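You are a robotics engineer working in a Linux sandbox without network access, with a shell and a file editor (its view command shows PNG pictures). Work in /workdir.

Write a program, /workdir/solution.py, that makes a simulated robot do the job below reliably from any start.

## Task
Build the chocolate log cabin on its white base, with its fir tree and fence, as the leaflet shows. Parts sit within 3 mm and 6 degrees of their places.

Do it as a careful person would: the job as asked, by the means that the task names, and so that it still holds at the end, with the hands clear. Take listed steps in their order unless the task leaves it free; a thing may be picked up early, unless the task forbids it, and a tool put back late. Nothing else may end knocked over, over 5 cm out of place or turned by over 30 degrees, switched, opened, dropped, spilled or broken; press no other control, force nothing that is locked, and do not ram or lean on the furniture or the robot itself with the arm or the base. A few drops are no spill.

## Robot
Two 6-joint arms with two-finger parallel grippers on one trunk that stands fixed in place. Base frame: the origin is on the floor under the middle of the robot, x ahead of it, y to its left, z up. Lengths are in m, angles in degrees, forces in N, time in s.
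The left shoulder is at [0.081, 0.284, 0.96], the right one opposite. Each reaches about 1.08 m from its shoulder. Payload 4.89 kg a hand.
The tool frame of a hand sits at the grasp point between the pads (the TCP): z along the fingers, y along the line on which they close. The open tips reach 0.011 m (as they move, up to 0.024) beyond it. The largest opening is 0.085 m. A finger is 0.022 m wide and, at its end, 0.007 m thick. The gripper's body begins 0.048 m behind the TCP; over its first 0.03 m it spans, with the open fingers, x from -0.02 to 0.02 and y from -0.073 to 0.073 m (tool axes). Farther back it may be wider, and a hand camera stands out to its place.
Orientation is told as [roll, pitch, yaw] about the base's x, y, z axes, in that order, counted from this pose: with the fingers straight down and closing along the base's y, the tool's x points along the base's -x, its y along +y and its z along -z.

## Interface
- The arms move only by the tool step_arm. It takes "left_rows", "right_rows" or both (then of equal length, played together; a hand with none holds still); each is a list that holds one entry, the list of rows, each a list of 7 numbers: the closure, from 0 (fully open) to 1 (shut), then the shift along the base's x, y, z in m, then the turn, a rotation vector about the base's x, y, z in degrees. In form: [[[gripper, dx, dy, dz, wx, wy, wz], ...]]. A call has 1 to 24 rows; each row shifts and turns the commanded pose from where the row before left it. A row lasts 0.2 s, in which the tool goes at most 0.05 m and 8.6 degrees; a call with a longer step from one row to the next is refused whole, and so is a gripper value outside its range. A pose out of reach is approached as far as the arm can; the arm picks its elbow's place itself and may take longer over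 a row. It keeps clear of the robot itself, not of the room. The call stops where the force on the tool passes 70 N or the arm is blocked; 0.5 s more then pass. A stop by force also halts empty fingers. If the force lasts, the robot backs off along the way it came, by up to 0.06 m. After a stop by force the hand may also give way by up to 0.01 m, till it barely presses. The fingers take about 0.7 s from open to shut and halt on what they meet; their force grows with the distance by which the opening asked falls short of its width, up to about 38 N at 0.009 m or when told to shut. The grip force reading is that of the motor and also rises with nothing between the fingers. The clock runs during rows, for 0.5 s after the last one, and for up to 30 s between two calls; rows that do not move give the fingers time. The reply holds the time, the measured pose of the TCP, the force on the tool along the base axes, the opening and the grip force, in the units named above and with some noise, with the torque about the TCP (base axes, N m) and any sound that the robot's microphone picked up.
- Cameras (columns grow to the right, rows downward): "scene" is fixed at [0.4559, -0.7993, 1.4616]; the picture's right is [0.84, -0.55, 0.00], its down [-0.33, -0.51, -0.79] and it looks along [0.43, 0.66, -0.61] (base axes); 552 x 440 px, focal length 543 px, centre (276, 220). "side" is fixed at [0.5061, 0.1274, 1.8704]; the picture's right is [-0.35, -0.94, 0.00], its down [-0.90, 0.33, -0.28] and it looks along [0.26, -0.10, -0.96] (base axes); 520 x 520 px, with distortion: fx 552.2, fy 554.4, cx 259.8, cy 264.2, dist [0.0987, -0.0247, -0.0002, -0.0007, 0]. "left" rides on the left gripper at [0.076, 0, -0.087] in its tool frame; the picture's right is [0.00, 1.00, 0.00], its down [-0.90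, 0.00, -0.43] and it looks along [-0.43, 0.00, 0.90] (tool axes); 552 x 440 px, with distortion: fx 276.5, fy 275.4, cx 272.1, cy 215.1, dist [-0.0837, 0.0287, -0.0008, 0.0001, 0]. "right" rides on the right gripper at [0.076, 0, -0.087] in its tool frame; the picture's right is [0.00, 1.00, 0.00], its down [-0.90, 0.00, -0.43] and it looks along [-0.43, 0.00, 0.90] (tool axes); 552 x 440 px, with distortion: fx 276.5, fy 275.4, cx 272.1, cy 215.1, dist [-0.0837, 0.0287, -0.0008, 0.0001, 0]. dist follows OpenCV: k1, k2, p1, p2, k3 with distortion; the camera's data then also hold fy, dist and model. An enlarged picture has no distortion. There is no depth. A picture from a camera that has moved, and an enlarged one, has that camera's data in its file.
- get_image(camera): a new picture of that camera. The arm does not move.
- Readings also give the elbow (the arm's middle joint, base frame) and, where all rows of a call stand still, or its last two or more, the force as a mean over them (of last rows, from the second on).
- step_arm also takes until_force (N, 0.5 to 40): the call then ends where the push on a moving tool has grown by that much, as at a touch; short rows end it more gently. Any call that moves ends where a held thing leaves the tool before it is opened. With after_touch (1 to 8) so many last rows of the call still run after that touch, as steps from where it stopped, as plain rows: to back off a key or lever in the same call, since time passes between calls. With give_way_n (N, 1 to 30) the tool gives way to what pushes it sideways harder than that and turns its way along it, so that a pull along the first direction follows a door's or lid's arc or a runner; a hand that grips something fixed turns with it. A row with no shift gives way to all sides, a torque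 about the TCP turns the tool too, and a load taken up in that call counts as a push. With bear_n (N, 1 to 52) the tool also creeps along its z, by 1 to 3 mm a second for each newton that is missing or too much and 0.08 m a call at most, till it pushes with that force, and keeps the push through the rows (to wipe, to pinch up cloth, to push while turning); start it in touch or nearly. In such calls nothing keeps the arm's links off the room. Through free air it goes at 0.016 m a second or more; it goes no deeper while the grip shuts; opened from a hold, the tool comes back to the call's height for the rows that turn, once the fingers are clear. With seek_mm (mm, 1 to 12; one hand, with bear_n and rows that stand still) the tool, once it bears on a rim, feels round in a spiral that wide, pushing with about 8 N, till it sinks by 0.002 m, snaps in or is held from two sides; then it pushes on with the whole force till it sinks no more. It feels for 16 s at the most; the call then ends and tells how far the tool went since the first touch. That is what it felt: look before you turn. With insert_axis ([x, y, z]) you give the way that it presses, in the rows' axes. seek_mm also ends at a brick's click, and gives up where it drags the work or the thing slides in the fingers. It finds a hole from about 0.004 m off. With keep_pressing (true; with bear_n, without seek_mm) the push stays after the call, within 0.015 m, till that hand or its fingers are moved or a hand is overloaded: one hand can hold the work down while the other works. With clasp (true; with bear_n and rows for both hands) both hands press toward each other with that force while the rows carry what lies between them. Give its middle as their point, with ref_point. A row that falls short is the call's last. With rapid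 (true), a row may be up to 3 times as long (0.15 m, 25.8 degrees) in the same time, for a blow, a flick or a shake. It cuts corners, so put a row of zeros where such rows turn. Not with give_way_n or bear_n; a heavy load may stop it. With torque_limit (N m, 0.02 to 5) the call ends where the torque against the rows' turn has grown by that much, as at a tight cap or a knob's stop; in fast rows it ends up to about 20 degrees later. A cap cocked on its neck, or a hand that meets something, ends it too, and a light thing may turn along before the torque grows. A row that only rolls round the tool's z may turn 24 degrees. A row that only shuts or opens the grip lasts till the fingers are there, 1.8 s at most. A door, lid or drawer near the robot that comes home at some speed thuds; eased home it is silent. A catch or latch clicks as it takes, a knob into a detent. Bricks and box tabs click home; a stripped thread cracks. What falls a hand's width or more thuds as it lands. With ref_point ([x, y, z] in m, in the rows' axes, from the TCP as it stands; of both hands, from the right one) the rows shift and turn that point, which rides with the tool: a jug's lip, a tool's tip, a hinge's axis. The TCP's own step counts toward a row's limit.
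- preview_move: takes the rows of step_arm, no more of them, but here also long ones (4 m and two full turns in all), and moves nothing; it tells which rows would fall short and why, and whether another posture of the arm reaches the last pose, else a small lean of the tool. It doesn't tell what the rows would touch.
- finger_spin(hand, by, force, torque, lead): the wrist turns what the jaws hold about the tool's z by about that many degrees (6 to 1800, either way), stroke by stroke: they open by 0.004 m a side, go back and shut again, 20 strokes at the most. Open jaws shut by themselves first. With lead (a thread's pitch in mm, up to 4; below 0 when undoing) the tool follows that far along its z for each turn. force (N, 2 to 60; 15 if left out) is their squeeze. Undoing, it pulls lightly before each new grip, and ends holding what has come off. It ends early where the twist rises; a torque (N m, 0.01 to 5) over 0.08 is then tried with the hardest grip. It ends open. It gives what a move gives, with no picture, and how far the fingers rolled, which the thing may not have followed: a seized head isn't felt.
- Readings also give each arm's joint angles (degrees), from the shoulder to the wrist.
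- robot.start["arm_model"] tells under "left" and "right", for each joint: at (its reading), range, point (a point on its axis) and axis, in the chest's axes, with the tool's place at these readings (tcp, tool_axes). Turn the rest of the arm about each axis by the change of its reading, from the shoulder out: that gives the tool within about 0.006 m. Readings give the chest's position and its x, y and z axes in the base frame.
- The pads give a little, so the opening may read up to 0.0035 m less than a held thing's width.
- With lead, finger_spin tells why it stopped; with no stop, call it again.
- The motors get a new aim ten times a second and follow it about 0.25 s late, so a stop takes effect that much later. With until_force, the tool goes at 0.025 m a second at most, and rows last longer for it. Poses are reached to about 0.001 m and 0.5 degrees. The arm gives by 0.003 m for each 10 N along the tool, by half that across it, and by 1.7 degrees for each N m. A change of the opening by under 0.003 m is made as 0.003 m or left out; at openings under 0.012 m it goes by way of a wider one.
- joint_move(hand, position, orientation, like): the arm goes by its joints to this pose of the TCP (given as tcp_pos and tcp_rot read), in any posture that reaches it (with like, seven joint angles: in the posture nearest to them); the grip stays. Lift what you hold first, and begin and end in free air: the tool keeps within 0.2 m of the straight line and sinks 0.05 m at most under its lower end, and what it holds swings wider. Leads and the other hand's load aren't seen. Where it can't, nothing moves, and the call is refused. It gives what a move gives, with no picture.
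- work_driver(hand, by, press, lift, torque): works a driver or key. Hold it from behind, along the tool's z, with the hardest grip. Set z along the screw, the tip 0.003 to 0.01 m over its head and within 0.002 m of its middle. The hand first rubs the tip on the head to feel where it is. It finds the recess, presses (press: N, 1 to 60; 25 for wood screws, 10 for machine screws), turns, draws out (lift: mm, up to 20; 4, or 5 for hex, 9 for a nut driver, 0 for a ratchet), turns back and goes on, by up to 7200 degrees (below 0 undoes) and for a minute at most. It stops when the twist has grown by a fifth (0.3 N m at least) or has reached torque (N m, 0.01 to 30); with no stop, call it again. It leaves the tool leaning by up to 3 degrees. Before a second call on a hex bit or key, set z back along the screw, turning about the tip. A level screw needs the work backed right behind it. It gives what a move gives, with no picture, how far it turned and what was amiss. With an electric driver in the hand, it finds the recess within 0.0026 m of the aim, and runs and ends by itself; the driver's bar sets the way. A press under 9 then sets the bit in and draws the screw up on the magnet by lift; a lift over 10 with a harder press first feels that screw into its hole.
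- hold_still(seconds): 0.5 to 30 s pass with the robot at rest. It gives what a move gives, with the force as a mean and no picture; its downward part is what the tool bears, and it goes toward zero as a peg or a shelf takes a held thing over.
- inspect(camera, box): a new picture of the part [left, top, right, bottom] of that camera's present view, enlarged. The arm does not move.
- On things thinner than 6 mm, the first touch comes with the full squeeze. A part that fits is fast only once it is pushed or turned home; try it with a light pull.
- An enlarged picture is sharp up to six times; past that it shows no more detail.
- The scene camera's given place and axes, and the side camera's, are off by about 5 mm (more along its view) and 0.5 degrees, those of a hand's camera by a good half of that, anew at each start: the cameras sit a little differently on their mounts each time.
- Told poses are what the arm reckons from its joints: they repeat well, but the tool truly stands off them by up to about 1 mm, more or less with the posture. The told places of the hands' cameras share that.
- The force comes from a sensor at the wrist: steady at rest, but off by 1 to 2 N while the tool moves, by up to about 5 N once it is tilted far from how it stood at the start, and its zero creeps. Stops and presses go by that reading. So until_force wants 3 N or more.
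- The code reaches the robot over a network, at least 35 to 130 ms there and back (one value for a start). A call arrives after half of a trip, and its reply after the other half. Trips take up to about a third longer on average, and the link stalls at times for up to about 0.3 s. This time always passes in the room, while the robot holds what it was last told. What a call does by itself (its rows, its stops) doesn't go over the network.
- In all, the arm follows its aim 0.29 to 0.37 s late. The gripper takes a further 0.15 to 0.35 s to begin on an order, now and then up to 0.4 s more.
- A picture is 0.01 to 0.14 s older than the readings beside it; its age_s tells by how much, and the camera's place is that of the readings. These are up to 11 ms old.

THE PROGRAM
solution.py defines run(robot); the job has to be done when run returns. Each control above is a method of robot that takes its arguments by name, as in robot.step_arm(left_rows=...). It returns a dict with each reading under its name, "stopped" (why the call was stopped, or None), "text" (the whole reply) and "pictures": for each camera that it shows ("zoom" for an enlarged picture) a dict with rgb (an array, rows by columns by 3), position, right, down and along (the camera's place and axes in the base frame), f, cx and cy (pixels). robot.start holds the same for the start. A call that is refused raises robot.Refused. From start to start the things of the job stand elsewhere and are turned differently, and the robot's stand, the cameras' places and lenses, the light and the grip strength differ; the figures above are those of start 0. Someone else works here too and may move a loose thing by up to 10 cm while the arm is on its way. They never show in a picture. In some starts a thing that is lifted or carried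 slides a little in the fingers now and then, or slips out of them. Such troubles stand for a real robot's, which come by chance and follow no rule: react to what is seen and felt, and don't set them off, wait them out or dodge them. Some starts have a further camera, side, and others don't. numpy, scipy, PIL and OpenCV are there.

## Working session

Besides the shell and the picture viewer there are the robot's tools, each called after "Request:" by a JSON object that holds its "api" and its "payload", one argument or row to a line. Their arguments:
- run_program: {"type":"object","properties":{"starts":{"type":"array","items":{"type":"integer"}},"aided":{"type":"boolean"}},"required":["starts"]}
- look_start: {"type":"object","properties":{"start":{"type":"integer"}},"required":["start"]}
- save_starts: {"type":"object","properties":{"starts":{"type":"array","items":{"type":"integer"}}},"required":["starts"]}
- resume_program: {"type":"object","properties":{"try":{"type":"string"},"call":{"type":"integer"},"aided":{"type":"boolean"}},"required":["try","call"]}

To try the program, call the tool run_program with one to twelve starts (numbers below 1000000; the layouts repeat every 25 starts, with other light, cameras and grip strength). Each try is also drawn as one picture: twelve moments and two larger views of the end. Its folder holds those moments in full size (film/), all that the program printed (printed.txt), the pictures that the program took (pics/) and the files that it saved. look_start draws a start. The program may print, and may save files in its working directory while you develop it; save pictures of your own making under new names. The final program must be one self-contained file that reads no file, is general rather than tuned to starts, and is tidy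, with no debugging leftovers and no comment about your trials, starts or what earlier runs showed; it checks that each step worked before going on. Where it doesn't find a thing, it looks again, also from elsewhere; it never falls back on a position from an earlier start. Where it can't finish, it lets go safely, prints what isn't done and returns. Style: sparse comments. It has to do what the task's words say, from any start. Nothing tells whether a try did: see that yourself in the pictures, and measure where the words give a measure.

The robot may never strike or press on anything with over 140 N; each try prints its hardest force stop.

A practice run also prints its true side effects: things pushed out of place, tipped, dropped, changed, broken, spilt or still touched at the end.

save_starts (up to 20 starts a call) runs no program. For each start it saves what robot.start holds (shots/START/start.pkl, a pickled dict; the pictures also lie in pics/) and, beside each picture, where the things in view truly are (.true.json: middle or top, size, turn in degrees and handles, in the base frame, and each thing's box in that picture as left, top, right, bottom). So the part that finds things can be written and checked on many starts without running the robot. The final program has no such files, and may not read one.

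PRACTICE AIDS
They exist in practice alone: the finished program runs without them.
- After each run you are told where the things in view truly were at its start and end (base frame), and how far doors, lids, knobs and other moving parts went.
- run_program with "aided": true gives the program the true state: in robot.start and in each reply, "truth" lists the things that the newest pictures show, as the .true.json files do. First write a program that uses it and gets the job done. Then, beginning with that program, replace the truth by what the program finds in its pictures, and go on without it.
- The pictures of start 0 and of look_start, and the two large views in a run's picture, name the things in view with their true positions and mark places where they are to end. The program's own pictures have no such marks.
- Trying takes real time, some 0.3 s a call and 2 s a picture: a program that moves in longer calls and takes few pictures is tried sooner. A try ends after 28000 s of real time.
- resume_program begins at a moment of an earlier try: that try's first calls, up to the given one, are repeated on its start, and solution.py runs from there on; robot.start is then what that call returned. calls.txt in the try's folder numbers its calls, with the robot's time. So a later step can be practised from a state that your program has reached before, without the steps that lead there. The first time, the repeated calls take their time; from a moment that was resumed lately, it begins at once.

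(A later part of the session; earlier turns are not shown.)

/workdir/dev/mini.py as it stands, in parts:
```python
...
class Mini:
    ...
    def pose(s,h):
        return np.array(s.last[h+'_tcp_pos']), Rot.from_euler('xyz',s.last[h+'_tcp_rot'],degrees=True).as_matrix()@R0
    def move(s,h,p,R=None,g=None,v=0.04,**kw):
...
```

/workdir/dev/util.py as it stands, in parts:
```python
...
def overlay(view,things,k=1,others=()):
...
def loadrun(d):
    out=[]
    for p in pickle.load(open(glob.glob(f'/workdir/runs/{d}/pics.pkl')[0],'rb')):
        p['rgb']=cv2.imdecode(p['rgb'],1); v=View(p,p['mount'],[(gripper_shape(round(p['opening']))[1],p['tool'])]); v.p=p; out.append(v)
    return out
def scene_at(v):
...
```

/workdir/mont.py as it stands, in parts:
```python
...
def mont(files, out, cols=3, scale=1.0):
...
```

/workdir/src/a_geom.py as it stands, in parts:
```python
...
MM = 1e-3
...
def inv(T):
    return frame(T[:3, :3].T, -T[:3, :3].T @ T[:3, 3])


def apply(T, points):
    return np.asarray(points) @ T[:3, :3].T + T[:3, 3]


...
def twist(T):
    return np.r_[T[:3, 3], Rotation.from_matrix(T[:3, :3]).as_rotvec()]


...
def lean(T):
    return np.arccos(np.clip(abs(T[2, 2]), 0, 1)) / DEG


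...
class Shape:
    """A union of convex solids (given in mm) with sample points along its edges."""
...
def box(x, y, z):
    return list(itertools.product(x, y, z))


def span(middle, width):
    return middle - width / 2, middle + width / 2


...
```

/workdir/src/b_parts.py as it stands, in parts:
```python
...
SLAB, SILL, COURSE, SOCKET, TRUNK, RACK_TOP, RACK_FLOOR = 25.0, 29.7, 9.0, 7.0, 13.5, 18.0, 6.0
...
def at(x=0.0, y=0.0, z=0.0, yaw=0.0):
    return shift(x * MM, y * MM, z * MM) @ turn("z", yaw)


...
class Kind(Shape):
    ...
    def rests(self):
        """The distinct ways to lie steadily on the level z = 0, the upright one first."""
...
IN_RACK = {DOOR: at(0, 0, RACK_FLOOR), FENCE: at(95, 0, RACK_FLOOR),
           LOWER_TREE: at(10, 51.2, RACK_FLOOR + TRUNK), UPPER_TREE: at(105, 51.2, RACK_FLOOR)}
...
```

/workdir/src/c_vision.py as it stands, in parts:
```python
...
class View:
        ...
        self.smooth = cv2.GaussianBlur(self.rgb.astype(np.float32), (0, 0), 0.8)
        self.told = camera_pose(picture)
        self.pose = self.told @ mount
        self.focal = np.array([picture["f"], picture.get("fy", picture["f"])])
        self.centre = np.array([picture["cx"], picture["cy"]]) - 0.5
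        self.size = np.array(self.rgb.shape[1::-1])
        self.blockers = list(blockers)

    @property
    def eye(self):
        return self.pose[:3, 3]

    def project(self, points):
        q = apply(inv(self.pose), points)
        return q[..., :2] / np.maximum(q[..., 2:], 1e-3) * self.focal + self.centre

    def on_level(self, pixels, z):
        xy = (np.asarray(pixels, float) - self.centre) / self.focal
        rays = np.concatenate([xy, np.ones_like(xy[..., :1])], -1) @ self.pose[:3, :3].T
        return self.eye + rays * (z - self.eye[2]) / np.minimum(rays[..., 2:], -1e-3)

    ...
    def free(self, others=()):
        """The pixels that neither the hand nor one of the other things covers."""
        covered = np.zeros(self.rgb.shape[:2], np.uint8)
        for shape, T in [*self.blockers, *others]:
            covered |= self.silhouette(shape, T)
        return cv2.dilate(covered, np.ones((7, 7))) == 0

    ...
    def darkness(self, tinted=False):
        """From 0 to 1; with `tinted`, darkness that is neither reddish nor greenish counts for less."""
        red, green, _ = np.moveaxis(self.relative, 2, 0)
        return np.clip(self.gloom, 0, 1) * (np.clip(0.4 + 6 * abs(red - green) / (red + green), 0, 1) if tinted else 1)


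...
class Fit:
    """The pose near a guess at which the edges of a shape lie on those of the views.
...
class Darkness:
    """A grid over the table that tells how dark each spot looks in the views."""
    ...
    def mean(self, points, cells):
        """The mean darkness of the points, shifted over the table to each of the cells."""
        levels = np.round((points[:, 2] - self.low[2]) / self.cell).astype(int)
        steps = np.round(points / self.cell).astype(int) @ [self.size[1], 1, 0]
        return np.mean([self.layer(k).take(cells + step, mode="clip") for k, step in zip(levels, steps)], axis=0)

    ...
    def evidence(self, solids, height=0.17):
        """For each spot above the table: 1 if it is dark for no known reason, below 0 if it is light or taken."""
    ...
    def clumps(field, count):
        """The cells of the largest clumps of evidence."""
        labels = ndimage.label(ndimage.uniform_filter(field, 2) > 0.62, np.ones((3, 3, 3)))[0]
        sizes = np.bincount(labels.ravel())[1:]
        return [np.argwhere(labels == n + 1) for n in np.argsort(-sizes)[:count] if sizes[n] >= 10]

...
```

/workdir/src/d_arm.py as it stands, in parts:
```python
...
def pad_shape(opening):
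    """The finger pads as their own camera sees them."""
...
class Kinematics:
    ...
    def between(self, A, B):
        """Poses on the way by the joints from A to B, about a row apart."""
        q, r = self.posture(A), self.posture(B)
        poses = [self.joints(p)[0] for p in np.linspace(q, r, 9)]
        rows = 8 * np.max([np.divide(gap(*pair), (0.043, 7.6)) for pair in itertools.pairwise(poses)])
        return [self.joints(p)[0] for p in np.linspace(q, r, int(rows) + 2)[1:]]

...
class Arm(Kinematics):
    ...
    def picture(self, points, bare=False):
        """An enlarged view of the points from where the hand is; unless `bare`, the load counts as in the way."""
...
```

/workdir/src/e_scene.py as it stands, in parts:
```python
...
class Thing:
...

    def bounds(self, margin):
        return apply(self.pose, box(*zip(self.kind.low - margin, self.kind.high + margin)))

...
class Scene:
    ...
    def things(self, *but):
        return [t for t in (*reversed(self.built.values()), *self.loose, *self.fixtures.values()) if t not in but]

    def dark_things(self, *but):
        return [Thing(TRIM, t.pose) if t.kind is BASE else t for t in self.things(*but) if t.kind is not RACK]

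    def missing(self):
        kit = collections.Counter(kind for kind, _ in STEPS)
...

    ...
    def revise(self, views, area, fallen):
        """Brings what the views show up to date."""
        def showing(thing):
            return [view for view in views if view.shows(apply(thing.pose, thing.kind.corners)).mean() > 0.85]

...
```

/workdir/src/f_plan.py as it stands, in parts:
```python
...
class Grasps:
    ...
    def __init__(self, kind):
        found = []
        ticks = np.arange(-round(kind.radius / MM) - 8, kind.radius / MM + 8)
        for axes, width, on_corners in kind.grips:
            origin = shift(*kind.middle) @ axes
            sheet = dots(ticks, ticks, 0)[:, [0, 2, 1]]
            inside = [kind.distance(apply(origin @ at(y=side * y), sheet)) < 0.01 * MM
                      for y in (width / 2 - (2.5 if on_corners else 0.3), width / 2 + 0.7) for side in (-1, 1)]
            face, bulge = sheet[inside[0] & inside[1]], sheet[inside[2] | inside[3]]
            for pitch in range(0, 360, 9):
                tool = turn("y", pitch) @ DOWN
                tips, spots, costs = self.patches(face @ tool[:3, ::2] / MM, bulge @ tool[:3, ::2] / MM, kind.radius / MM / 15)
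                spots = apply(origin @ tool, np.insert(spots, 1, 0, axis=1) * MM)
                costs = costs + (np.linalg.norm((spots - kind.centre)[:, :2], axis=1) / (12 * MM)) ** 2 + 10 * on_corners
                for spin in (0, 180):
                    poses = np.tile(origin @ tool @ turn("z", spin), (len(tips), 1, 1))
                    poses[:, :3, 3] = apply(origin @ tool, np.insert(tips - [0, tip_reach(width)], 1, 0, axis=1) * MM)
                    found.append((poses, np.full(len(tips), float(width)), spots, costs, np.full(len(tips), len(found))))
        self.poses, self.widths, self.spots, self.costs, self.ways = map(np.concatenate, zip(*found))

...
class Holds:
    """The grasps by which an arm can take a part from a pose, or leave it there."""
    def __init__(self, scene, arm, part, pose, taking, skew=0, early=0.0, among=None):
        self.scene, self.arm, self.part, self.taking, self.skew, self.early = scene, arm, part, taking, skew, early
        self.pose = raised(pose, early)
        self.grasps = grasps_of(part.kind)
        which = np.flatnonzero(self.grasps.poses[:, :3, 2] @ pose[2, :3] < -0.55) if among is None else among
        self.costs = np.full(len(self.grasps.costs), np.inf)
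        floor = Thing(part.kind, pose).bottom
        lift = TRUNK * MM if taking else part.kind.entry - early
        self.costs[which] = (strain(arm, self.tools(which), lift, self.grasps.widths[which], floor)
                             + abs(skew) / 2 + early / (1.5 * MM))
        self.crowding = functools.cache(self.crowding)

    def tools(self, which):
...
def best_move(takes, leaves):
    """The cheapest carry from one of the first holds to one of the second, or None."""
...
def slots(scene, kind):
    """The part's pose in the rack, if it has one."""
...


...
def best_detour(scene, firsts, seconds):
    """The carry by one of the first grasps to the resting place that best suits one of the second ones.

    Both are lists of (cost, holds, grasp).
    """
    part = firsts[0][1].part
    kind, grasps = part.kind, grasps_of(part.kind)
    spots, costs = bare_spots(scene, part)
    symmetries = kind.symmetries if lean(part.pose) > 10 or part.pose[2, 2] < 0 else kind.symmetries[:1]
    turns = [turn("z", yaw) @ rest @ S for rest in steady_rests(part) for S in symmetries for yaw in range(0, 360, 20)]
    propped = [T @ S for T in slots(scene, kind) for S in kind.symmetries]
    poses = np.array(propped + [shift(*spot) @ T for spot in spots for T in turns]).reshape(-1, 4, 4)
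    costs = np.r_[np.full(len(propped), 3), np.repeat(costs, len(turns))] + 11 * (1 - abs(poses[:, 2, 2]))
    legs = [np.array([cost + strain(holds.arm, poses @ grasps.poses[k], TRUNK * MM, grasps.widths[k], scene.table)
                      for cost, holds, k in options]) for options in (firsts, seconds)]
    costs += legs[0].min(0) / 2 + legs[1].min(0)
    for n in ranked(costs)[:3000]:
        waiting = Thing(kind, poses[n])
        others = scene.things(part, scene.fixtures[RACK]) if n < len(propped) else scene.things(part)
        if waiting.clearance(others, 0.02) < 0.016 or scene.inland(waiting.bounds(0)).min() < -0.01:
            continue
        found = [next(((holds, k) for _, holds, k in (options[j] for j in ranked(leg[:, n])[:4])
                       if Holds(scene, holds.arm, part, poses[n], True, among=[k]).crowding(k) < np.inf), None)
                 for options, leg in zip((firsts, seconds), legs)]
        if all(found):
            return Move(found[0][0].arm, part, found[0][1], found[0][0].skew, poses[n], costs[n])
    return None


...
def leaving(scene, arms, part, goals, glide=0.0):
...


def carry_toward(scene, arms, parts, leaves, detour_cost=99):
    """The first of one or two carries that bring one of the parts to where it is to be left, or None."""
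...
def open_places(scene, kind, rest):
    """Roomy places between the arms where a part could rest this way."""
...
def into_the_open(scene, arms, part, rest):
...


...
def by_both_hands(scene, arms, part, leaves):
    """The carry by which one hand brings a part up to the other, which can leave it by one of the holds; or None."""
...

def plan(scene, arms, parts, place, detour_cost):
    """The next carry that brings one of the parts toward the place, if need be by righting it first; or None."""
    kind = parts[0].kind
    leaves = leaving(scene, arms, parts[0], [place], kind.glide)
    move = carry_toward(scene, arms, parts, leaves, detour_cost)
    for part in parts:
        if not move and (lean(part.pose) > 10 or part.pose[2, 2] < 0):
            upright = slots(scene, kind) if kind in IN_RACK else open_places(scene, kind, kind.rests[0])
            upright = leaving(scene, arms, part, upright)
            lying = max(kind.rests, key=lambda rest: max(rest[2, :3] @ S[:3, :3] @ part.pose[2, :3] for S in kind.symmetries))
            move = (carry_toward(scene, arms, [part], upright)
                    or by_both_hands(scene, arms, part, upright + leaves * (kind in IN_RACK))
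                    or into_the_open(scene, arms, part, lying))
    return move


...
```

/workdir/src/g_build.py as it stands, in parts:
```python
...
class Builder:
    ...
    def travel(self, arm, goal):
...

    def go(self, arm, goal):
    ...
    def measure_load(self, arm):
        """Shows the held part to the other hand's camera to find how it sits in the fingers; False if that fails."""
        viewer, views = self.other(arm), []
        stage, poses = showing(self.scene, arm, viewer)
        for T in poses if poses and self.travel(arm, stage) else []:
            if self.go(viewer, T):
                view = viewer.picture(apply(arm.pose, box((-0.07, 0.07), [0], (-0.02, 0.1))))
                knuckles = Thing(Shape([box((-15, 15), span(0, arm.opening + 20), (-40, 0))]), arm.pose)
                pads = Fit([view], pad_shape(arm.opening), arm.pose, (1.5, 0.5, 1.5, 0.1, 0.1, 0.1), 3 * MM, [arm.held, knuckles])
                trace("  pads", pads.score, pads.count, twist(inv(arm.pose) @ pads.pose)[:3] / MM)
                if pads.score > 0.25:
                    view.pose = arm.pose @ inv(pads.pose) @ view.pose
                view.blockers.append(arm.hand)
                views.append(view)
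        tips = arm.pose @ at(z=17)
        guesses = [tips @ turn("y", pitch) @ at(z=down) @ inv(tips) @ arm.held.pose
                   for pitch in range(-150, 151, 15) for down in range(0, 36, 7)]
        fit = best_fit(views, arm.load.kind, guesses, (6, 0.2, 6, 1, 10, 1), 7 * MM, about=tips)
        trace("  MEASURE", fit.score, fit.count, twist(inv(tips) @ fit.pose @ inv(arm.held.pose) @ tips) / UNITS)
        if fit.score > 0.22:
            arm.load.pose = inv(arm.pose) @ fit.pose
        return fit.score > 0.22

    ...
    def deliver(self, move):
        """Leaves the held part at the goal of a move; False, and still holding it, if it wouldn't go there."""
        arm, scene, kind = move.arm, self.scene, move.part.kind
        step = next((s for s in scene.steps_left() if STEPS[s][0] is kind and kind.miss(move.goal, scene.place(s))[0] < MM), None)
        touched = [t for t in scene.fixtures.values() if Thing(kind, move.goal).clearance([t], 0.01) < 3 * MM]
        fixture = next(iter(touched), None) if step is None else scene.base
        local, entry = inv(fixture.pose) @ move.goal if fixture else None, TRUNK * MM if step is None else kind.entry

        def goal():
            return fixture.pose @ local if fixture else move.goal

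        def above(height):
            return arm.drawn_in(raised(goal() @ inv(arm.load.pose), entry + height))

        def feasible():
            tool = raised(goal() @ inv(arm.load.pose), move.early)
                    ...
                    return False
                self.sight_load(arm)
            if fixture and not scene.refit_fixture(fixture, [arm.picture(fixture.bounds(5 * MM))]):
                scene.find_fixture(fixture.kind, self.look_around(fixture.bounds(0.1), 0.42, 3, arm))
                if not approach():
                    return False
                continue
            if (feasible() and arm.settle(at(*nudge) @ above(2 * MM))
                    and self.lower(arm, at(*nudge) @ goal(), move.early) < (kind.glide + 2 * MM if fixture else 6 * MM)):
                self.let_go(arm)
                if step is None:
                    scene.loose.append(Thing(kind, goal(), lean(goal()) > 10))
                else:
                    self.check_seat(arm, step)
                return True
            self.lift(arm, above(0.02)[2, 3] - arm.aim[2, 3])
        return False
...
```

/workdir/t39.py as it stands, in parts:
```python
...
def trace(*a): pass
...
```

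```bash
cd /workdir && cat dev/hooks.py dev/drop.py dev/util.py dev/ed.py ev.sh tr.sh build.sh t36.py t38.py t39.py; ls runs
```

```text
import pickle, time, traceback
np.set_printoptions(precision=2,suppress=True,linewidth=200)
_LOG=[]; _PICS=[]; _ST={'n':0,'clock':0,'b':None}
def trace(*a):
    _LOG.append(f"[{_ST['n']} {_ST['clock']:.0f}s p{len(_PICS)-1}] "+' '.join(str(np.round(x,2)) if isinstance(x,(float,np.floating,np.ndarray)) else str(x) for x in a))
class _Spy:
    def __init__(s,r): s.r=r; s.start=r.start; s.Refused=r.Refused
    def __getattr__(s,name):
        def call(**k):
            _ST['n']+=1; rep=getattr(s.r,name)(**k); _ST['clock']=rep.get('clock',_ST['clock'])
            if rep.get('stopped') and not 'until_force' in k: trace('STOPPED',rep['stopped'])
            for line in rep['text'].split('\n'):
                if 'sound' in line or 'thud' in line or 'short' in line: trace('TEXT',line[:200])
            if name=='inspect': _ST['pic']=rep['pictures']['zoom']; _ST['truth']=rep.get('truth')
            return rep
        return call
_picture=Arm.picture
def _name(k): return getattr(k,'name',None) or {BASE:'base',RACK:'rack',LEAFLET:'leaflet'}[k]
def _pic(self,points,**k):
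    v=_picture(self,points,**k); S=_ST['b'].scene
    _PICS.append(dict(_ST['pic'],rgb=cv2.imencode('.jpg',v.rgb,[1,97,cv2.IMWRITE_JPEG_SAMPLING_FACTOR,0x111111])[1],n=_ST['n'],cam=self.name,tool=self.pose,opening=self.opening,mount=self.mount,truth=_ST['truth'],table=S.table,
        load=self.load and (self.load.kind.name,self.load.pose),things=[(_name(t.kind),t.pose,t in S.built.values()) for t in S.things()]))
    return v
Arm.picture=_pic
_init=Builder.__init__
def _i(self,robot): _ST['b']=self; _init(self,robot)
Builder.__init__=_i
_run=run
def run(robot):
    t=time.time()
    try: _run(_Spy(robot))
    except Exception: trace(traceback.format_exc()); print(traceback.format_exc()[-600:])
    trace('END real',round(time.time()-t),'cpu',round(time.process_time()))
    open('trace.txt','w').write('\n'.join(_LOG)+'\n'); pickle.dump(_PICS,open('pics.pkl','wb'))


_step=Arm.step; _dropped=set(); _rng=[]
DROP_P=lambda k: 0.08 if 'log' in k.name else 0.35
def _dstep(self,rows,**o):
    b=_ST['b']
    if not _rng: _rng.append(np.random.default_rng(int(abs(self.lens['cx'])*1e3)))
    if self.load and len(rows)>6 and not o and b.scene.steps_left():
        s=b.scene.steps_left()[0]
        if s not in _dropped:
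            _dropped.add(s)
            if _rng[0].random()<DROP_P(self.load.kind):
                k=int(_rng[0].integers(0,len(rows)-1)); c=max(0,1-(self.opening+12)/FULL_OPENING)
                trace('DROP',self.load.kind.name,k,len(rows))
                rr=[[self.closure if i<k else c,*map(float,r)] for i,r in enumerate(rows[:k+4])]
                self.robot.step_arm(**{self.name+'_rows':[rr]}); _step(self,np.zeros((4,6))); return 'dropped'
    return _step(self,rows,**o)
Arm.step=_dstep
import pickle,sys,glob
sys.path.insert(0,'/workdir')
for _f in sorted(glob.glob('/workdir/src/*.py')): exec(compile(open(_f).read(),_f,'exec'))
from mont import mont
exec(open("/workdir/dev/trace.py").read())
np.set_printoptions(precision=2,suppress=True,linewidth=200)
def overlay(view,things,k=1,others=()):
    im=cv2.resize(view.rgb[...,::-1].copy(),None,fx=k,fy=k,interpolation=cv2.INTER_CUBIC)
    for shape,T in things:
        e=Edges(view,shape,T,1e-3,others)
        if not e.count: continue
        t=e.match(T,.25e-3)[1]
        for p,w in zip(e.pixels,t):
            cv2.circle(im,tuple((((p+.5)*k-.5)*8).round().astype(int)),8,(0,255,0) if w>.25 else (255,0,255),-1,cv2.LINE_AA,3)
    return im
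def ortho(view,T,xr,yr,res=8,grid=5,gain=1):
    "plane z=0 of T; x right, y up; mm"
    xs=np.arange(xr[0],xr[1],1/res); ys=np.arange(yr[1],yr[0],-1/res)
    X,Y=np.meshgrid(xs,ys); P=apply(T,np.stack([X,Y,0*X],-1)*MM); uv=view.project(P).astype(np.float32)
    im=cv2.remap(view.rgb[...,::-1].copy(),uv[...,0],uv[...,1],cv2.INTER_CUBIC)
    im=(255*(im/255.)**(1/gain)).astype(np.uint8)
    if grid:
        for x in range(int(np.ceil(xr[0]/grid))*grid,int(xr[1]),grid):
            for y in range(int(np.ceil(yr[0]/grid))*grid,int(yr[1]),grid):
                cv2.drawMarker(im,(round((x-xr[0])*res),round((yr[1]-y)*res)),(255,255,0),cv2.MARKER_CROSS,7 if x%(2*grid)==0 and y%(2*grid)==0 else 2)
            if x%(2*grid)==0: cv2.putText(im,str(x),(round((x-xr[0])*res)-10,12),0,.4,(255,0,0))
        for y in range(int(np.ceil(yr[0]/grid/2))*grid*2,int(yr[1]),2*grid): cv2.putText(im,str(y),(0,round((yr[1]-y)*res)+4),0,.4,(255,0,0))
    return im
from scipy.spatial import cKDTree
def parfit(build,par,views,poses,fixed=(),reaches=(3,3,2,2,1.2,1.2,.8,.6,.6,.6),slack=(20,20,20,20,20,20),psig=2.,shared=False,verbose=True):
    par=dict(par); names=[k for k in par if k not in fixed]; poses=list(poses); g0=list(poses); p0=dict(par)
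    prior=np.diag(1/(np.array(slack)*np.repeat([MM,DEG],3))**2)
    for reach in reaches:
        S=build(**par); D=[]
        for k in names:
            S2=build(**{**par,k:par[k]+.01}); d,i=cKDTree(S2.points).query(S.points)
            D.append(np.where(d[:,None]<5e-5,(S2.points[i]-S.points)/.01,0))
        D=np.array(D); tree=cKDTree(S.points); n=len(names); N=n+6*(1 if shared else len(views))
        H=np.zeros((N,N)); b=np.zeros(N); H[:n,:n]=np.eye(n)/psig**2; b[:n]=[-(par[k]-p0[k])/psig**2 for k in names]; sc=[]
        for vi,(v,T) in enumerate(zip(views,poses)):
            o=n+(0 if shared else 6*vi)
            if not shared or vi==0: H[o:o+6,o:o+6]+=prior; b[o:o+6]-=prior@twist(inv(g0[vi])@T)
            e=Edges(v,S,T,reach*MM)
            if not e.count: continue
            miss,tr,sg=e.match(T,reach*MM*.4); Jp=e.jacobian(T); idx=tree.query(e.points)[1]
            J=np.zeros((e.count,N)); J[:,o:o+6]=Jp; J[:,:n]=(D[:,idx]*Jp[None,:,:3]).sum(2).T
            W=J.T*(tr/sg**2); H+=W@J; b+=W@miss; sc.append(tr.mean())
        x=np.linalg.solve(H,b)
        for i,k in enumerate(names): par[k]+=x[i]
        for vi in range(len(views)):
            o=n+(0 if shared else 6*vi); poses[vi]=poses[vi]@motion(x[o:o+6])
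    sd=np.sqrt(np.diag(np.linalg.inv(H)))
    if verbose: print(', '.join(f'{k}={par[k]:.2f}({sd[i]:.2f})' for i,k in enumerate(names)),'score',np.round(sc,2))
    return par,poses
def octagon(w=18,f=7.46,h=None,cut=None):
    h=h or w
    return mirrored([(f/2,h/2),(w/2,h/2-(w-f)/2),(w/2,-h/2+(w-f)/2),(f/2,-h/2)])
def logsolids(L,c,nw,nd,w=18,f=7.46,ch=0):
    a=w/2; k=f/2; z=a-nd
    y=a-(z-k) if z>k else a
    core=mirrored([(y,z),(a,min(k,z)),(a,-min(k,z)),(y,-z)])
    o=octagon(w,f)
    return [bar(core,span(0,L)),bar(o,(-L/2,-c-nw/2)),bar(o,(-c+nw/2,c-nw/2)),bar(o,(c+nw/2,L/2))]
def placed(solids,T):
    return [apply(T,np.array(s)*MM)/MM for s in solids]
SIX=np.repeat([MM,DEG],3)
def base0():
    s=[box(span(0,260),span(0,180),(0,8)),box(span(0,232),span(0,152),(1,24))]
    for x in (-77,13): s+=placed(logsolids(102.4,32,20.8,5),shift(x*MM,16*MM,30*MM)@turn('z',90))
    return Shape(s,rim(span(-32,31.6),span(-31,9.6),24)+rim(span(76,31.6),span(34,9.6),24)+rim(span(42,11.6),span(-52,9.6),24)+rim(span(90,11.6),span(-52,9.6),24))
def handeye(views,fits,B,verbose=True):
    obs=[]
    for v,f in zip(views,fits):
        C=np.linalg.inv(f.info)+np.diag((np.array([.3,.3,.3,.05,.05,.05])*SIX)**2)
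        obs.append((v.told,inv(v.pose)@f.pose,np.linalg.cholesky(np.linalg.inv(C)).T))
    def res(x,raw=False):
        X=motion(x[:6]*SIX); Bx=B@motion(x[6:]*SIX)
        if raw: return np.array([twist(inv(Bx)@t@X@o)/SIX for t,o,W in obs])
        return np.concatenate([W@twist(inv(Bx)@t@X@o) for t,o,W in obs]+[x[:6]/[3,3,3,.4,.4,.4],x[6:]/[30,30,1,.05,.05,10]])
    r=least_squares(res,np.zeros(12)); x=r.x
    if verbose: print('mount',x[:6],'base',x[6:],'sd',np.sqrt(np.diag(np.linalg.inv(r.jac.T@r.jac)))); print(res(x,True))
    return motion(x[:6]*SIX),B@motion(x[6:]*SIX)
def toolof(p,h):
    q,R=p['left' if h=='left' else 'right_pose']; return frame(R,q)
def other(h): return 'left' if h=='right' else 'right'
KINDS={k.name:k for k,_ in leaflet_steps()}; KINDS.update(base=BASE,rack=RACK,leaflet=LEAFLET)
def loadrun(d):
    out=[]
    for p in pickle.load(open(glob.glob(f'/workdir/runs/{d}/pics.pkl')[0],'rb')):
        p['rgb']=cv2.imdecode(p['rgb'],1); v=View(p,p['mount'],[(gripper_shape(round(p['opening']))[1],p['tool'])]); v.p=p; out.append(v)
    return out
def scene_at(v):
    S=Scene(); S.table=v.p['table']
    for n,T,b in v.p['things']:
        if n not in KINDS: continue
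        t=Thing(KINDS[n],T)
        if isinstance(t.kind,Kind):
            if b: B=[T for n,T,b in v.p['things'] if n=='base'][0]; S.built[min(range(18),key=lambda i:gap(B@STEPS[i][1],T)[0]+(STEPS[i][0] is not t.kind))]=t
            else: S.loose.append(t)
        else: S.fixtures[t.kind]=t
    return S
def bgr(v): return v.rgb[...,::-1].copy()
import glob
def sub(a,b):
    fs=[f for f in glob.glob('/workdir/src/*.py') if a in open(f).read()]
    assert len(fs)==1 and open(fs[0]).read().count(a)==1,(fs,a)
    s=open(fs[0]).read(); open(fs[0],'w').write(s.replace(a,b))
def between(a,z,b):
    "replace from a up to (not including) z"
    fs=[f for f in glob.glob('/workdir/src/*.py') if a in open(f).read()]
    assert len(fs)==1 and open(fs[0]).read().count(a)==1,(fs,a)
    s=open(fs[0]).read(); i=s.index(a); j=s.index(z,i+1) if z else len(s); open(fs[0],'w').write(s[:i]+b+s[j:])
#!/bin/bash
for r in "$@"; do echo == $r; grep -E "SETBACK|SLIP|NOT ARR|STOPPED|TEXT|SEARCH|study|DRAG|gone|Error|DROP" runs/$r/trace.txt | sed -E 's/  +/ /g; s/\[ /[/g; s/ \]/]/g' | cut -c1-130 | head -${N:-14}; done
#!/bin/bash
# tr.sh RUN from to  (call numbers)
awk -v a=$2 -v b=$3 '{n=substr($1,2)+0} /^\[[0-9]+ [0-9]+s/ {on=(n>=a&&n<=b)} on' runs/$1/trace.txt | sed -E 's/  +/ /g; s/\[ /[/g; s/ \]/]/g' | cut -c1-150
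#!/bin/bash
# build.sh [dev files...]
cd /workdir; cat src/*.py "$@" > solution.py
from dev.util import *
import time
# offline: plan the recovery of fallen parts
r,i=sys.argv[1].split(':'); V=loadrun(r); v=V[int(i)]
st=pickle.load(open(f"shots/{r.split('start')[1]}/start.pkl",'rb'))
class R: start=st
arms=[Arm(R,n) for n in HANDS]
rng=np.random.default_rng(int(sys.argv[2]))
for step in map(int,sys.argv[3:]):
    S=scene_at(v); S.note_ground(); S.ground=np.vstack([S.ground,[[.68,.4],[1.05,.5]]]); kind=STEPS[step][0]
    S.built={s:Thing(STEPS[s][0],S.place(s)) for s in range(step)}; later=[k for k,_ in STEPS[step+1:]]
    S.loose=[t for t in S.loose if t.kind in later and t.kind is not kind]
    for rest in kind.rests[1:]:
        if kind in IN_RACK and abs(rest[2,1])<.9: continue
        while True:
            part=Thing(kind,shift(rng.uniform(.68,.98),rng.uniform(-.45,.1 if kind in IN_RACK else .4),S.table)@turn('z',rng.uniform(0,360))@rest)
            if part.clearance(S.things(),.01)>.004: break
        S.loose.append(part); log=[]; t=time.time(); start=part.middle
        for n in range(5):
            m=plan(S,arms,[part],S.place(step),22)
            if not m: log.append('NONE'); break
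            g=grasps_of(kind); log.append(f"{m.arm.name[0]} w{g.widths[m.grasp]} t{lean(part.pose@g.poses[m.grasp]):.0f}>{lean(m.goal@g.poses[m.grasp]):.0f} c{m.cost:.0f}")
            if m.then: log[-1]+=f" AIR{(m.goal[:3,3]*100).round()} w{g.widths[m.then.grasp]} t{lean(m.goal@g.poses[m.then.grasp]):.0f}>{lean(m.then.goal@g.poses[m.then.grasp]):.0f}"; m=m.then
            part.pose=m.goal
            if kind.miss(m.goal,S.place(step))[0]<MM: log.append('OK'); break
        S.loose.remove(part); print(kind.name,rest[2,:3],(start[:2]*100).round(),' | '.join(log),round(time.time()-t),'s',flush=True)
from dev.util import *
import time
V=loadrun('014_start17'); views=V[164:169]; S=scene_at(V[168]); print([k.name for k in S.missing()])
spot=np.array([.932,-.386]); area=(spot-.18,spot+.18); tr=np.array([.991,-.331,.753])
G=[g for g in S.guesses(views,area,{DOOR})]
R=[S.judge(views,*g) for g in G]
for (m,p),g in sorted(zip(R,G),key=lambda e:-e[0][0])[:3]: print(round(m,2),p.middle/MM,p.pose[2,:3],round(p.clearance(S.dark_things(),.005)/MM,1))
p=max(R,key=lambda e:e[0])[1]; ims=[]
for k in (0,1):
  for v in views:
    q=(v.project(tr)*3).astype(int); im=overlay(v,[p,S.fixtures[LEAFLET]],3) if k==0 else cv2.resize(cv2.cvtColor((v.darkness(True)*v.free(S.dark_things())*255).astype(np.uint8),8),None,fx=3,fy=3); im=cv2.copyMakeBorder(im,200,200,200,200,0)
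    ims.append(im[q[1]+70:q[1]+330,q[0]+70:q[0]+330])
mont(ims,'tmp/a.png',5,1)
from dev.util import *
import time,re
# every review after a slip: what is found now, against the truth
import builtins
def trace(*a): pass
import dev.util; dev.util.trace=trace
for r in sys.argv[1:]:
    V=loadrun(r); lines=open(f'runs/{r}/trace.txt').read().split('\n')
    for l in lines:
        if 'SLIPPED' not in l: continue
        i=int(re.search(r' p(\d+)\]',l)[1]); spot=np.array(l.split('[')[2].split(']')[0].split(),float)[:2]*MM
        if i+5>=len(V): continue
        views=V[i+1:i+6]; S=scene_at(views[-1]); miss=set(S.missing()); n=len(S.loose); t=time.time()
        S.find_parts(views,(spot-.18,spot+.18),miss)
        out=[]
        for p in S.loose[n:]:
            c=apply(p.pose,p.kind.corners); m=(c.min(0)+c.max(0))/2
            tr=[x for v in views for x in (v.p['truth'] or []) if 'centre' in x]
            e=min(np.linalg.norm(x['centre']-m) for x in tr) if tr else -1
            out.append(f"{p.kind.name} {S.judge(views,*p,but=p)[0]:.2f} {(m/MM).round()} up{p.pose[2,:3]} err{e/MM:.0f}")
        print(r,i,[k.name for k in miss],out,f'{time.time()-t:.0f}s',flush=True)
003_start0
004_start7
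005_start7
006_start7
007_start0
007_start1
007_start11
007_start18
007_start2
007_start20
007_start23
007_start3
007_start4
007_start5
007_start8
007_start9
008_start4
009_start4
010_start4
011_start1
011_start2
011_start5
011_start7
012_start17
012_start18
012_start8
012_start9
013_start0
013_start1
013_start17
013_start2
013_start20
013_start23
013_start4
013_start9
014_start0
014_start1
014_start17
014_start2
015_start10
015_start11
015_start3
015_start6
```

```bash
cd /workdir && cp -r src tmp/src_015 && cat > tmp/e1.py <<'EOF'
from dev.ed import *
sub("""        local, entry = inv(fixture.pose) @ move.goal if fixture else None, TRUNK * MM if step is None else kind.entry
""","""        local = inv(fixture.pose) @ move.goal if fixture else None
        entry, glide = (TRUNK * MM, 0 if fixture else 4 * MM) if step is None else (kind.entry, kind.glide)
""")
sub("< (kind.glide + 2 * MM if fixture else 6 * MM)):","< glide + 2 * MM):")
sub("""    def bounds(self, margin):""","""    @property
    def upright(self):
        return max((self.pose @ S)[2, 2] for S in self.kind.symmetries) > 0.985

    def bounds(self, margin):""")
sub("""self.poses, self.widths, self.spots, self.costs, self.ways = map""","""self.poses, self.widths, self.spots, self.costs, self.ways, self.shaky = map""")
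sub("""                    found.append((poses, np.full(len(tips), float(width)), spots, costs, np.full(len(tips), len(found))))
""","""                    widths, ways, shaky = (np.full(len(tips), n) for n in (float(width), len(found), on_corners))
                    found.append((poses, widths, spots, costs, ways, shaky))
""")
sub("""        self.crowding = functools.cache(self.crowding)
""","""        if not taking and part.kind in IN_RACK and lean(pose) < 10:
            self.costs[self.grasps.shaky] = np.inf
        self.crowding = functools.cache(self.crowding)
""")
sub("""    propped = [T @ S for T in slots(scene, kind) for S in kind.symmetries]
""","""    propped = [T @ S for T in slots(scene, kind) for S in kind.symmetries if part.upright]
""")
between("def plan(scene","def showing(",'''def righting(scene, arms, part, leaves):
    """The next carry that brings a fallen part nearer to being left by one of the holds, or None."""
    kind, takes = part.kind, [Holds(scene, arm, part, part.pose, True) for arm in arms]
    upright = slots(scene, kind) if kind in IN_RACK else open_places(scene, kind, kind.rests[0])
    upright = leaving(scene, arms, part, upright)
    lying = max(kind.rests, key=lambda rest: max(rest[2] @ S @ [*part.pose[2, :3], 0] for S in kind.symmetries))
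    return (best_move(takes, leaves) or best_move(takes, upright)
            or by_both_hands(scene, arms, part, upright + leaves * (kind in IN_RACK))
            or carry_toward(scene, arms, [part], leaves) or carry_toward(scene, arms, [part], upright)
            or into_the_open(scene, arms, part, lying))


def plan(scene, arms, parts, place, detour_cost):
    """The next carry that brings one of the parts toward the place, or None."""
    leaves = leaving(scene, arms, parts[0], [place], parts[0].kind.glide)
    upright = [part for part in parts if part.upright]
    return (upright and carry_toward(scene, arms, upright, leaves, detour_cost)
            or next(filter(None, (righting(scene, arms, part, leaves) for part in parts if not part.upright)), None))


''')
between("        for T in poses if poses and self.travel(arm, stage) else []:","        tips = arm.pose @ at(z=17)","""        for T in poses if poses and self.travel(arm, stage) else []:
            if self.go(viewer, T):
                views.append(viewer.picture(apply(arm.pose, box((-0.07, 0.07), [0], (-0.02, 0.1)))))
        knuckles = Thing(Shape([box((-15, 15), span(0, arm.opening + 20), (-40, 0))]), arm.pose)
        pads = Fit(views, pad_shape(arm.opening), arm.pose, (1, 1, 1, 0.05, 0.05, 0.05), 3 * MM, [arm.held, knuckles])
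        trace("  pads", pads.score, pads.count, twist(inv(arm.pose) @ pads.pose)[:3] / MM)
        for view in views:
            view.blockers.append(arm.hand)
            if pads.score > 0.25:
                view.pose = arm.pose @ inv(pads.pose) @ view.pose
""")
sub("(6, 0.2, 6, 1, 10, 1), 7 * MM, about=tips)","(6, 0.2, 6, 0.1, 10, 0.1), 7 * MM, about=tips)")
EOF
python tmp/e1.py 2>&1 | tail -3; PYTHONPATH=. python tmp/e1.py 2>&1 | tail -3; grep -n "shaky" src/*.py; grep -h -E "MEASURE|pads" runs/015*/trace.txt runs/014*/trace.txt| cut -c1-120 | head -60
```

```text
    assert len(fs)==1 and open(fs[0]).read().count(a)==1,(fs,a)
           ^^^^^^^^^^^^^^^^^^^^^^^^^^^^^^^^^^^^^^^^^^^^^
AssertionError: ([], '        local, entry = inv(fixture.pose) @ move.goal if fixture else None, TRUNK * MM if step is None else kind.entry\n')
src/f_plan.py:30:                    widths, ways, shaky = (np.full(len(tips), n) for n in (float(width), len(found), on_corners))
src/f_plan.py:31:                    found.append((poses, widths, spots, costs, ways, shaky))
src/f_plan.py:32:        self.poses, self.widths, self.spots, self.costs, self.ways, self.shaky = map(np.concatenate, zip(*found))
src/f_plan.py:92:            self.costs[self.grasps.shaky] = np.inf
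[163 278s p55]   pads 0.4 114 [-0.75 -0.06  1.6 ]
[165 280s p56]   pads 0.6 82 [-0.45 -0.11  1.53]
[165 280s p56]   MEASURE 0.32 492 [ 0.3   0.08 -0.46  1.12 -0.6  -0.04]
[455 801s p134]   pads 0.49 153 [1.52 0.7  0.46]
[457 803s p135]   pads 0.58 81 [-0.48 -0.01  1.31]
[457 803s p135]   MEASURE 0.61 241 [-1.29  0.35 -0.51 -1.58  3.19  2.58]
[268 437s p86]   pads 0.32 85 [-0.14  0.25 -0.92]
[270 440s p87]   pads 0.63 95 [-0.91  0.1  -0.04]
[270 440s p87]   MEASURE 0.34 593 [ 1.64 -0.01  3.19  0.99  4.66 -1.08]
[335 578s p105]   pads 0.64 76 [-0.46 -0.13 -0.2 ]
[337 581s p106]   pads 0.3 114 [0.57 0.01 0.77]
[337 581s p106]   MEASURE 0.34 528 [-0.82 -0.3   1.03 -1.33  0.23  0.41]
[76 147s p31]   MEASURE 0.4 287 [-0.74 -0.32 -0.92] 0.31 290 [ 0.73 -0.11 -0.69  0.04  0.21  0.38]
[103 190s p38]   MEASURE 0.39 287 [-0.17 -0.31 -0.71] 0.31 289 [-0.35 -0.12 -0.55 -0.05  0.69  0.46]
[127 239s p45]   MEASURE 0.41 296 [-0.52 -0.23 -0.81] 0.35 194 [ 0.89 -0.04 -1.92  0.09 -0.34 -0.03]
[155 286s p52]   MEASURE 0.31 282 [-0.01  0.18 -0.2 ] 0.27 240 [ 0.69  0.03  0.83  0.23 -0.32 -0.22]
[317 555s p92]   MEASURE 0.34 297 [ 0.06 -0.03  0.55] 0.27 273 [ 0.55  0.07  0.39  0.11 -0.78  0.08]
[330 583s p94]   MEASURE 0.32 297 [0.09 0.06 0.2 ] 0.27 278 [-0.44  0.06  2.25  0.09 -1.75  0.12]
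[375 672s p103]   MEASURE 0.37 288 [-0.64 -0.35 -1.16] 0.29 292 [-0.03 -0.07 -1.04  0.02  0.22  0.16]
[422 765s p112]   MEASURE 0.33 255 [-0.3  -0.2  -0.96] 0.39 259 [ 0.79 -0.21  1.02  0.58 -0.13  0.32]
[434 789s p114]   MEASURE 0.34 266 [-0.15 -0.2  -0.9 ] 0.39 270 [ 0.35 -0.12  2.57  0.18  0.23  0.05]
[495 910s p132]   MEASURE 0.31 305 [-0.4   0.27  0.63] 0.35 104 [ 0.86  0.02 -1.28 -0.04 -1.2   0.03]
[507 930s p134]   MEASURE 0.33 299 [-0.33  0.21  0.47] 0.34 105 [-0.    0.02  0.05 -0.05  0.29 -0.01]
[519 950s p136]   MEASURE 0.32 302 [0.15 0.43 0.17] 0.36 113 [ 2.01 -0.    3.13  0.01  0.7  -0.06]
[531 970s p138]   MEASURE 0.31 300 [-0.53  0.3   0.94] 0.32 114 [-1.13  0.01  0.68  0.07  2.2  -0.03]
[543 990s p140]   MEASURE 0.32 306 [-0.34  0.15  0.51] 0.36 113 [ 1.09  0.   -0.54  0.01 -1.81 -0.04]
[555 1009s p142]   MEASURE 0.34 305 [ 0.47  0.42 -0.79] 0.35 113 [-0.06  0.   -0.3  -0.03  0.07 -0.04]
[569 1031s p145]   MEASURE 0.32 305 [ 0.26  0.52 -0.91] 0.35 113 [-0.13  0.02 -0.2  -0.06  0.14 -0.02]
[581 1050s p147]   MEASURE 0.32 301 [-0.11  0.33  0.93] 0.35 113 [-0.01  0.02  0.19 -0.05  0.33 -0.02]
[593 1070s p149]   MEASURE 0.32 301 [-0.25  0.21  0.88] 0.34 115 [-0.52  0.02  1.03 -0.05  3.76  0.07]
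[605 1090s p151]   MEASURE 0.32 306 [-0.28  0.28  0.43] 0.34 113 [-0.11  0.03 -0.02 -0.07  0.39  0.06]
[617 1110s p153]   MEASURE 0.3 306 [0.03 0.21 0.87] 0.35 113 [-0.14  0.03  0.04 -0.08  0.66  0.05]
[629 1130s p155]   MEASURE 0.31 308 [0.05 0.21 0.09] 0.34 113 [-0.3   0.01 -0.34 -0.07  0.26  0.06]
[686 1248s p168]   MEASURE 0.31 304 [-0.34  0.33  0.03] 0.31 104 [ 0.33  0.01 -1.25 -0.17 -0.88  0.01]
[698 1268s p170]   MEASURE 0.32 301 [ 0.09  0.1  -0.09] 0.31 105 [ 0.05  0.04  0.39 -0.13  0.04  0.05]
[710 1288s p172]   MEASURE 0.28 300 [0.05 0.21 0.67] 0.31 104 [ 0.    0.04 -0.02 -0.15  0.09  0.03]
[722 1307s p174]   MEASURE 0.31 299 [-0.47  0.24  0.64] 0.33 104 [-0.02  0.03 -0.14 -0.07 -0.    0.02]
[734 1326s p176]   MEASURE 0.34 300 [-0.13  0.22  0.6 ] 0.33 104 [-0.06  0.03  0.32 -0.06  0.17  0.03]
[746 1346s p178]   MEASURE 0.34 302 [-0.21  0.28  0.02] 0.31 105 [ 0.08  0.01 -0.12 -0.03 -0.16  0.  ]
[760 1367s p181]   MEASURE 0.32 300 [0.16 0.03 0.75] 0.33 105 [-0.03  0.01  0.21 -0.04  0.09  0.  ]
[772 1387s p183]   MEASURE 0.32 302 [0.18 0.16 0.18] 0.33 104 [-0.    0.01 -0.21  0.   -0.03 -0.01]
[784 1406s p185]   MEASURE 0.33 300 [0.02 0.26 0.45] 0.33 104 [-0.02  0.02  0.01 -0.03  0.19  0.01]
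[796 1426s p187]   MEASURE 0.35 299 [-0.71  0.28  0.35] 0.33 105 [-0.05  0.01  0.05  0.    0.    0.01]
[808 1445s p189]   MEASURE 0.33 300 [-0.41  0.14  0.18] 0.33 106 [ 0.01  0.01  0.06 -0.    0.02 -0.01]
[820 1465s p191]   MEASURE 0.33 302 [ 0.23  0.14 -0.04] 0.33 106 [ 0.    0.01  0.11  0.04  0.16 -0.  ]
[860 1553s p203]   MEASURE 0.31 305 [0.04 0.22 0.54] 0.32 103 [ 0.7   0.   -1.59 -0.1  -1.13 -0.06]
[872 1572s p205]   MEASURE 0.34 299 [-0.1   0.28  0.52] 0.32 105 [ 0.02  0.    0.07 -0.1   0.12 -0.03]
[884 1592s p207]   MEASURE 0.34 298 [-0.08  0.03  1.08] 0.33 104 [-0.    0.01  0.32 -0.1   0.14 -0.02]
[896 1612s p209]   MEASURE 0.33 301 [-0.16  0.39  0.12] 0.33 105 [-0.02  0.   -0.27 -0.1  -0.07 -0.04]
[908 1632s p211]   MEASURE 0.31 300 [-0.11  0.43  0.29] 0.35 103 [ 0.01  0.02  0.27 -0.05 -0.18 -0.01]
[920 1651s p213]   MEASURE 0.32 300 [0.22 0.23 0.67] 0.34 103 [-0.    0.02 -0.1  -0.06  0.38  0.  ]
[934 1673s p216]   MEASURE 0.32 302 [ 0.1   0.13 -0.54] 0.32 105 [ 0.03  0.02  0.29 -0.06 -0.19 -0.03]
[946 1692s p218]   MEASURE 0.32 300 [-0.13  0.19  0.29] 0.34 105 [-0.06  0.02 -0.17 -0.05  0.23 -0.02]
[958 1712s p220]   MEASURE 0.33 299 [-0.03  0.09  0.87] 0.35 104 [-0.01  0.01  0.13 -0.04  0.17 -0.02]
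[967 1728s p222]   MEASURE 0.34 300 [-0.1   0.11  0.84] 0.34 104 [-0.03  0.01  0.02 -0.01  0.01 -0.03]
[979 1748s p224]   MEASURE 0.33 300 [ 0.15 -0.    0.55] 0.34 103 [-0.03  0.01  0.06  0.01  0.08 -0.02]
[991 1768s p226]   MEASURE 0.34 304 [ 0.33  0.35 -0.68] 0.35 104 [-0.    0.02 -0.2  -0.02  0.18 -0.  ]
[1044 1877s p239]   MEASURE 0.34 305 [-0.12  0.22  0.83] 0.35 106 [ 0.73  0.02 -1.44 -0.01 -0.89  0.02]
[1056 1897s p241]   MEASURE 0.34 301 [-0.26  0.34  0.29] 0.35 106 [0.   0.02 0.03 0.   0.04 0.02]
[1068 1917s p243]   MEASURE 0.3 300 [-0.18  0.16  0.57] 0.34 105 [-0.12  0.02  0.07 -0.01  0.4   0.01]
```

```bash
cd /workdir && diff -r tmp/src_015 src | grep -c '^[<>]'; grep -h -E "MOVE (lower|upper|fence|door)" runs/01[2-5]*/trace.txt | sed -E 's/  +/ /g' | awk '{print $5, $NF}' | sort | uniq -c; OMP_NUM_THREADS=1 python t38.py
```

```text
66
     19 door 30.0
      7 fence 5.7
      1 fence 71.4
     10 lower 7.85
      3 upper 34.0
      1 upper 48.0
      9 upper 7.85
['door']
0.48 [ 808.93 -371.43  756.35] [ 1. -0. -0.] -3.9
0.44 [ 811.23 -382.11  745.32] [0. 1. 0.] -0.3
0.44 [ 804.46 -369.24  756.42] [ 1. -0.  0.] -2.5
```

```bash
cd /workdir && cat > t40.py <<'EOF'
from dev.util import *
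import time
V=loadrun('014_start17'); views=V[164:169]; S=scene_at(V[168]); print([k.name for k in S.missing()])
for t in S.loose: print(t.kind.name,t.middle/MM)
print([ (x.get('name'),x.get('centre')) for x in views[-1].p['truth']])
spot=np.array([.932,-.386]); area=(spot-.18,spot+.18); tr=np.array([.991,-.331,.753])
D=Darkness(views,area,S.table,S.dark_things(),tinted=True); F=D.evidence(S.things())
for c in D.clumps(F,8): print(len(c),(D.low+c.mean(0)*D.cell)/MM)
ims=[]
for v in views: ims.append(overlay(v,S.things(),1))
for v in views: ims.append(cv2.cvtColor((v.darkness(True)*v.free(S.dark_things())*255).astype(np.uint8),8))
mont([ims[i] for i in (0,1,2,5,6,7)],'tmp/a.png',3,1)
EOF
OMP_NUM_THREADS=1 python t40.py
```

```text
['door']
lower tree half [ 983.1  -396.45  784.01]
fence [ 930.13 -481.69  765.41]
chimney [ 812.7  -643.31  752.68]
upper tree half [ 982.28 -492.28  783.02]
roof [ 785.3  -433.16  772.59]
[('showpiece base', [0.788, -0.176, 0.76]), ('long chocolate log', [0.752, -0.179, 0.779]), ('long chocolate log', [0.775, -0.119, 0.779]), ('short chocolate log', [0.805, -0.165, 0.788]), ('short chocolate log', [0.72, -0.134, 0.806]), ('long chocolate log', [0.774, -0.119, 0.797]), ('long chocolate log', [0.751, -0.179, 0.815]), ('short chocolate log', [0.721, -0.133, 0.788]), ('short chocolate log', [0.804, -0.164, 0.806]), ('long chocolate log', [0.751, -0.179, 0.797]), ('long chocolate log', [0.772, -0.119, 0.815]), ('chocolate gable', [0.804, -0.163, 0.838]), ('chocolate gable', [0.718, -0.135, 0.838]), ('chocolate roof', [0.786, -0.434, 0.772]), ('chocolate chimney', [0.814, -0.644, 0.753]), ('chocolate door piece', [0.991, -0.331, 0.753])]
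1509 [ 985.2  -333.81  760.51]
```

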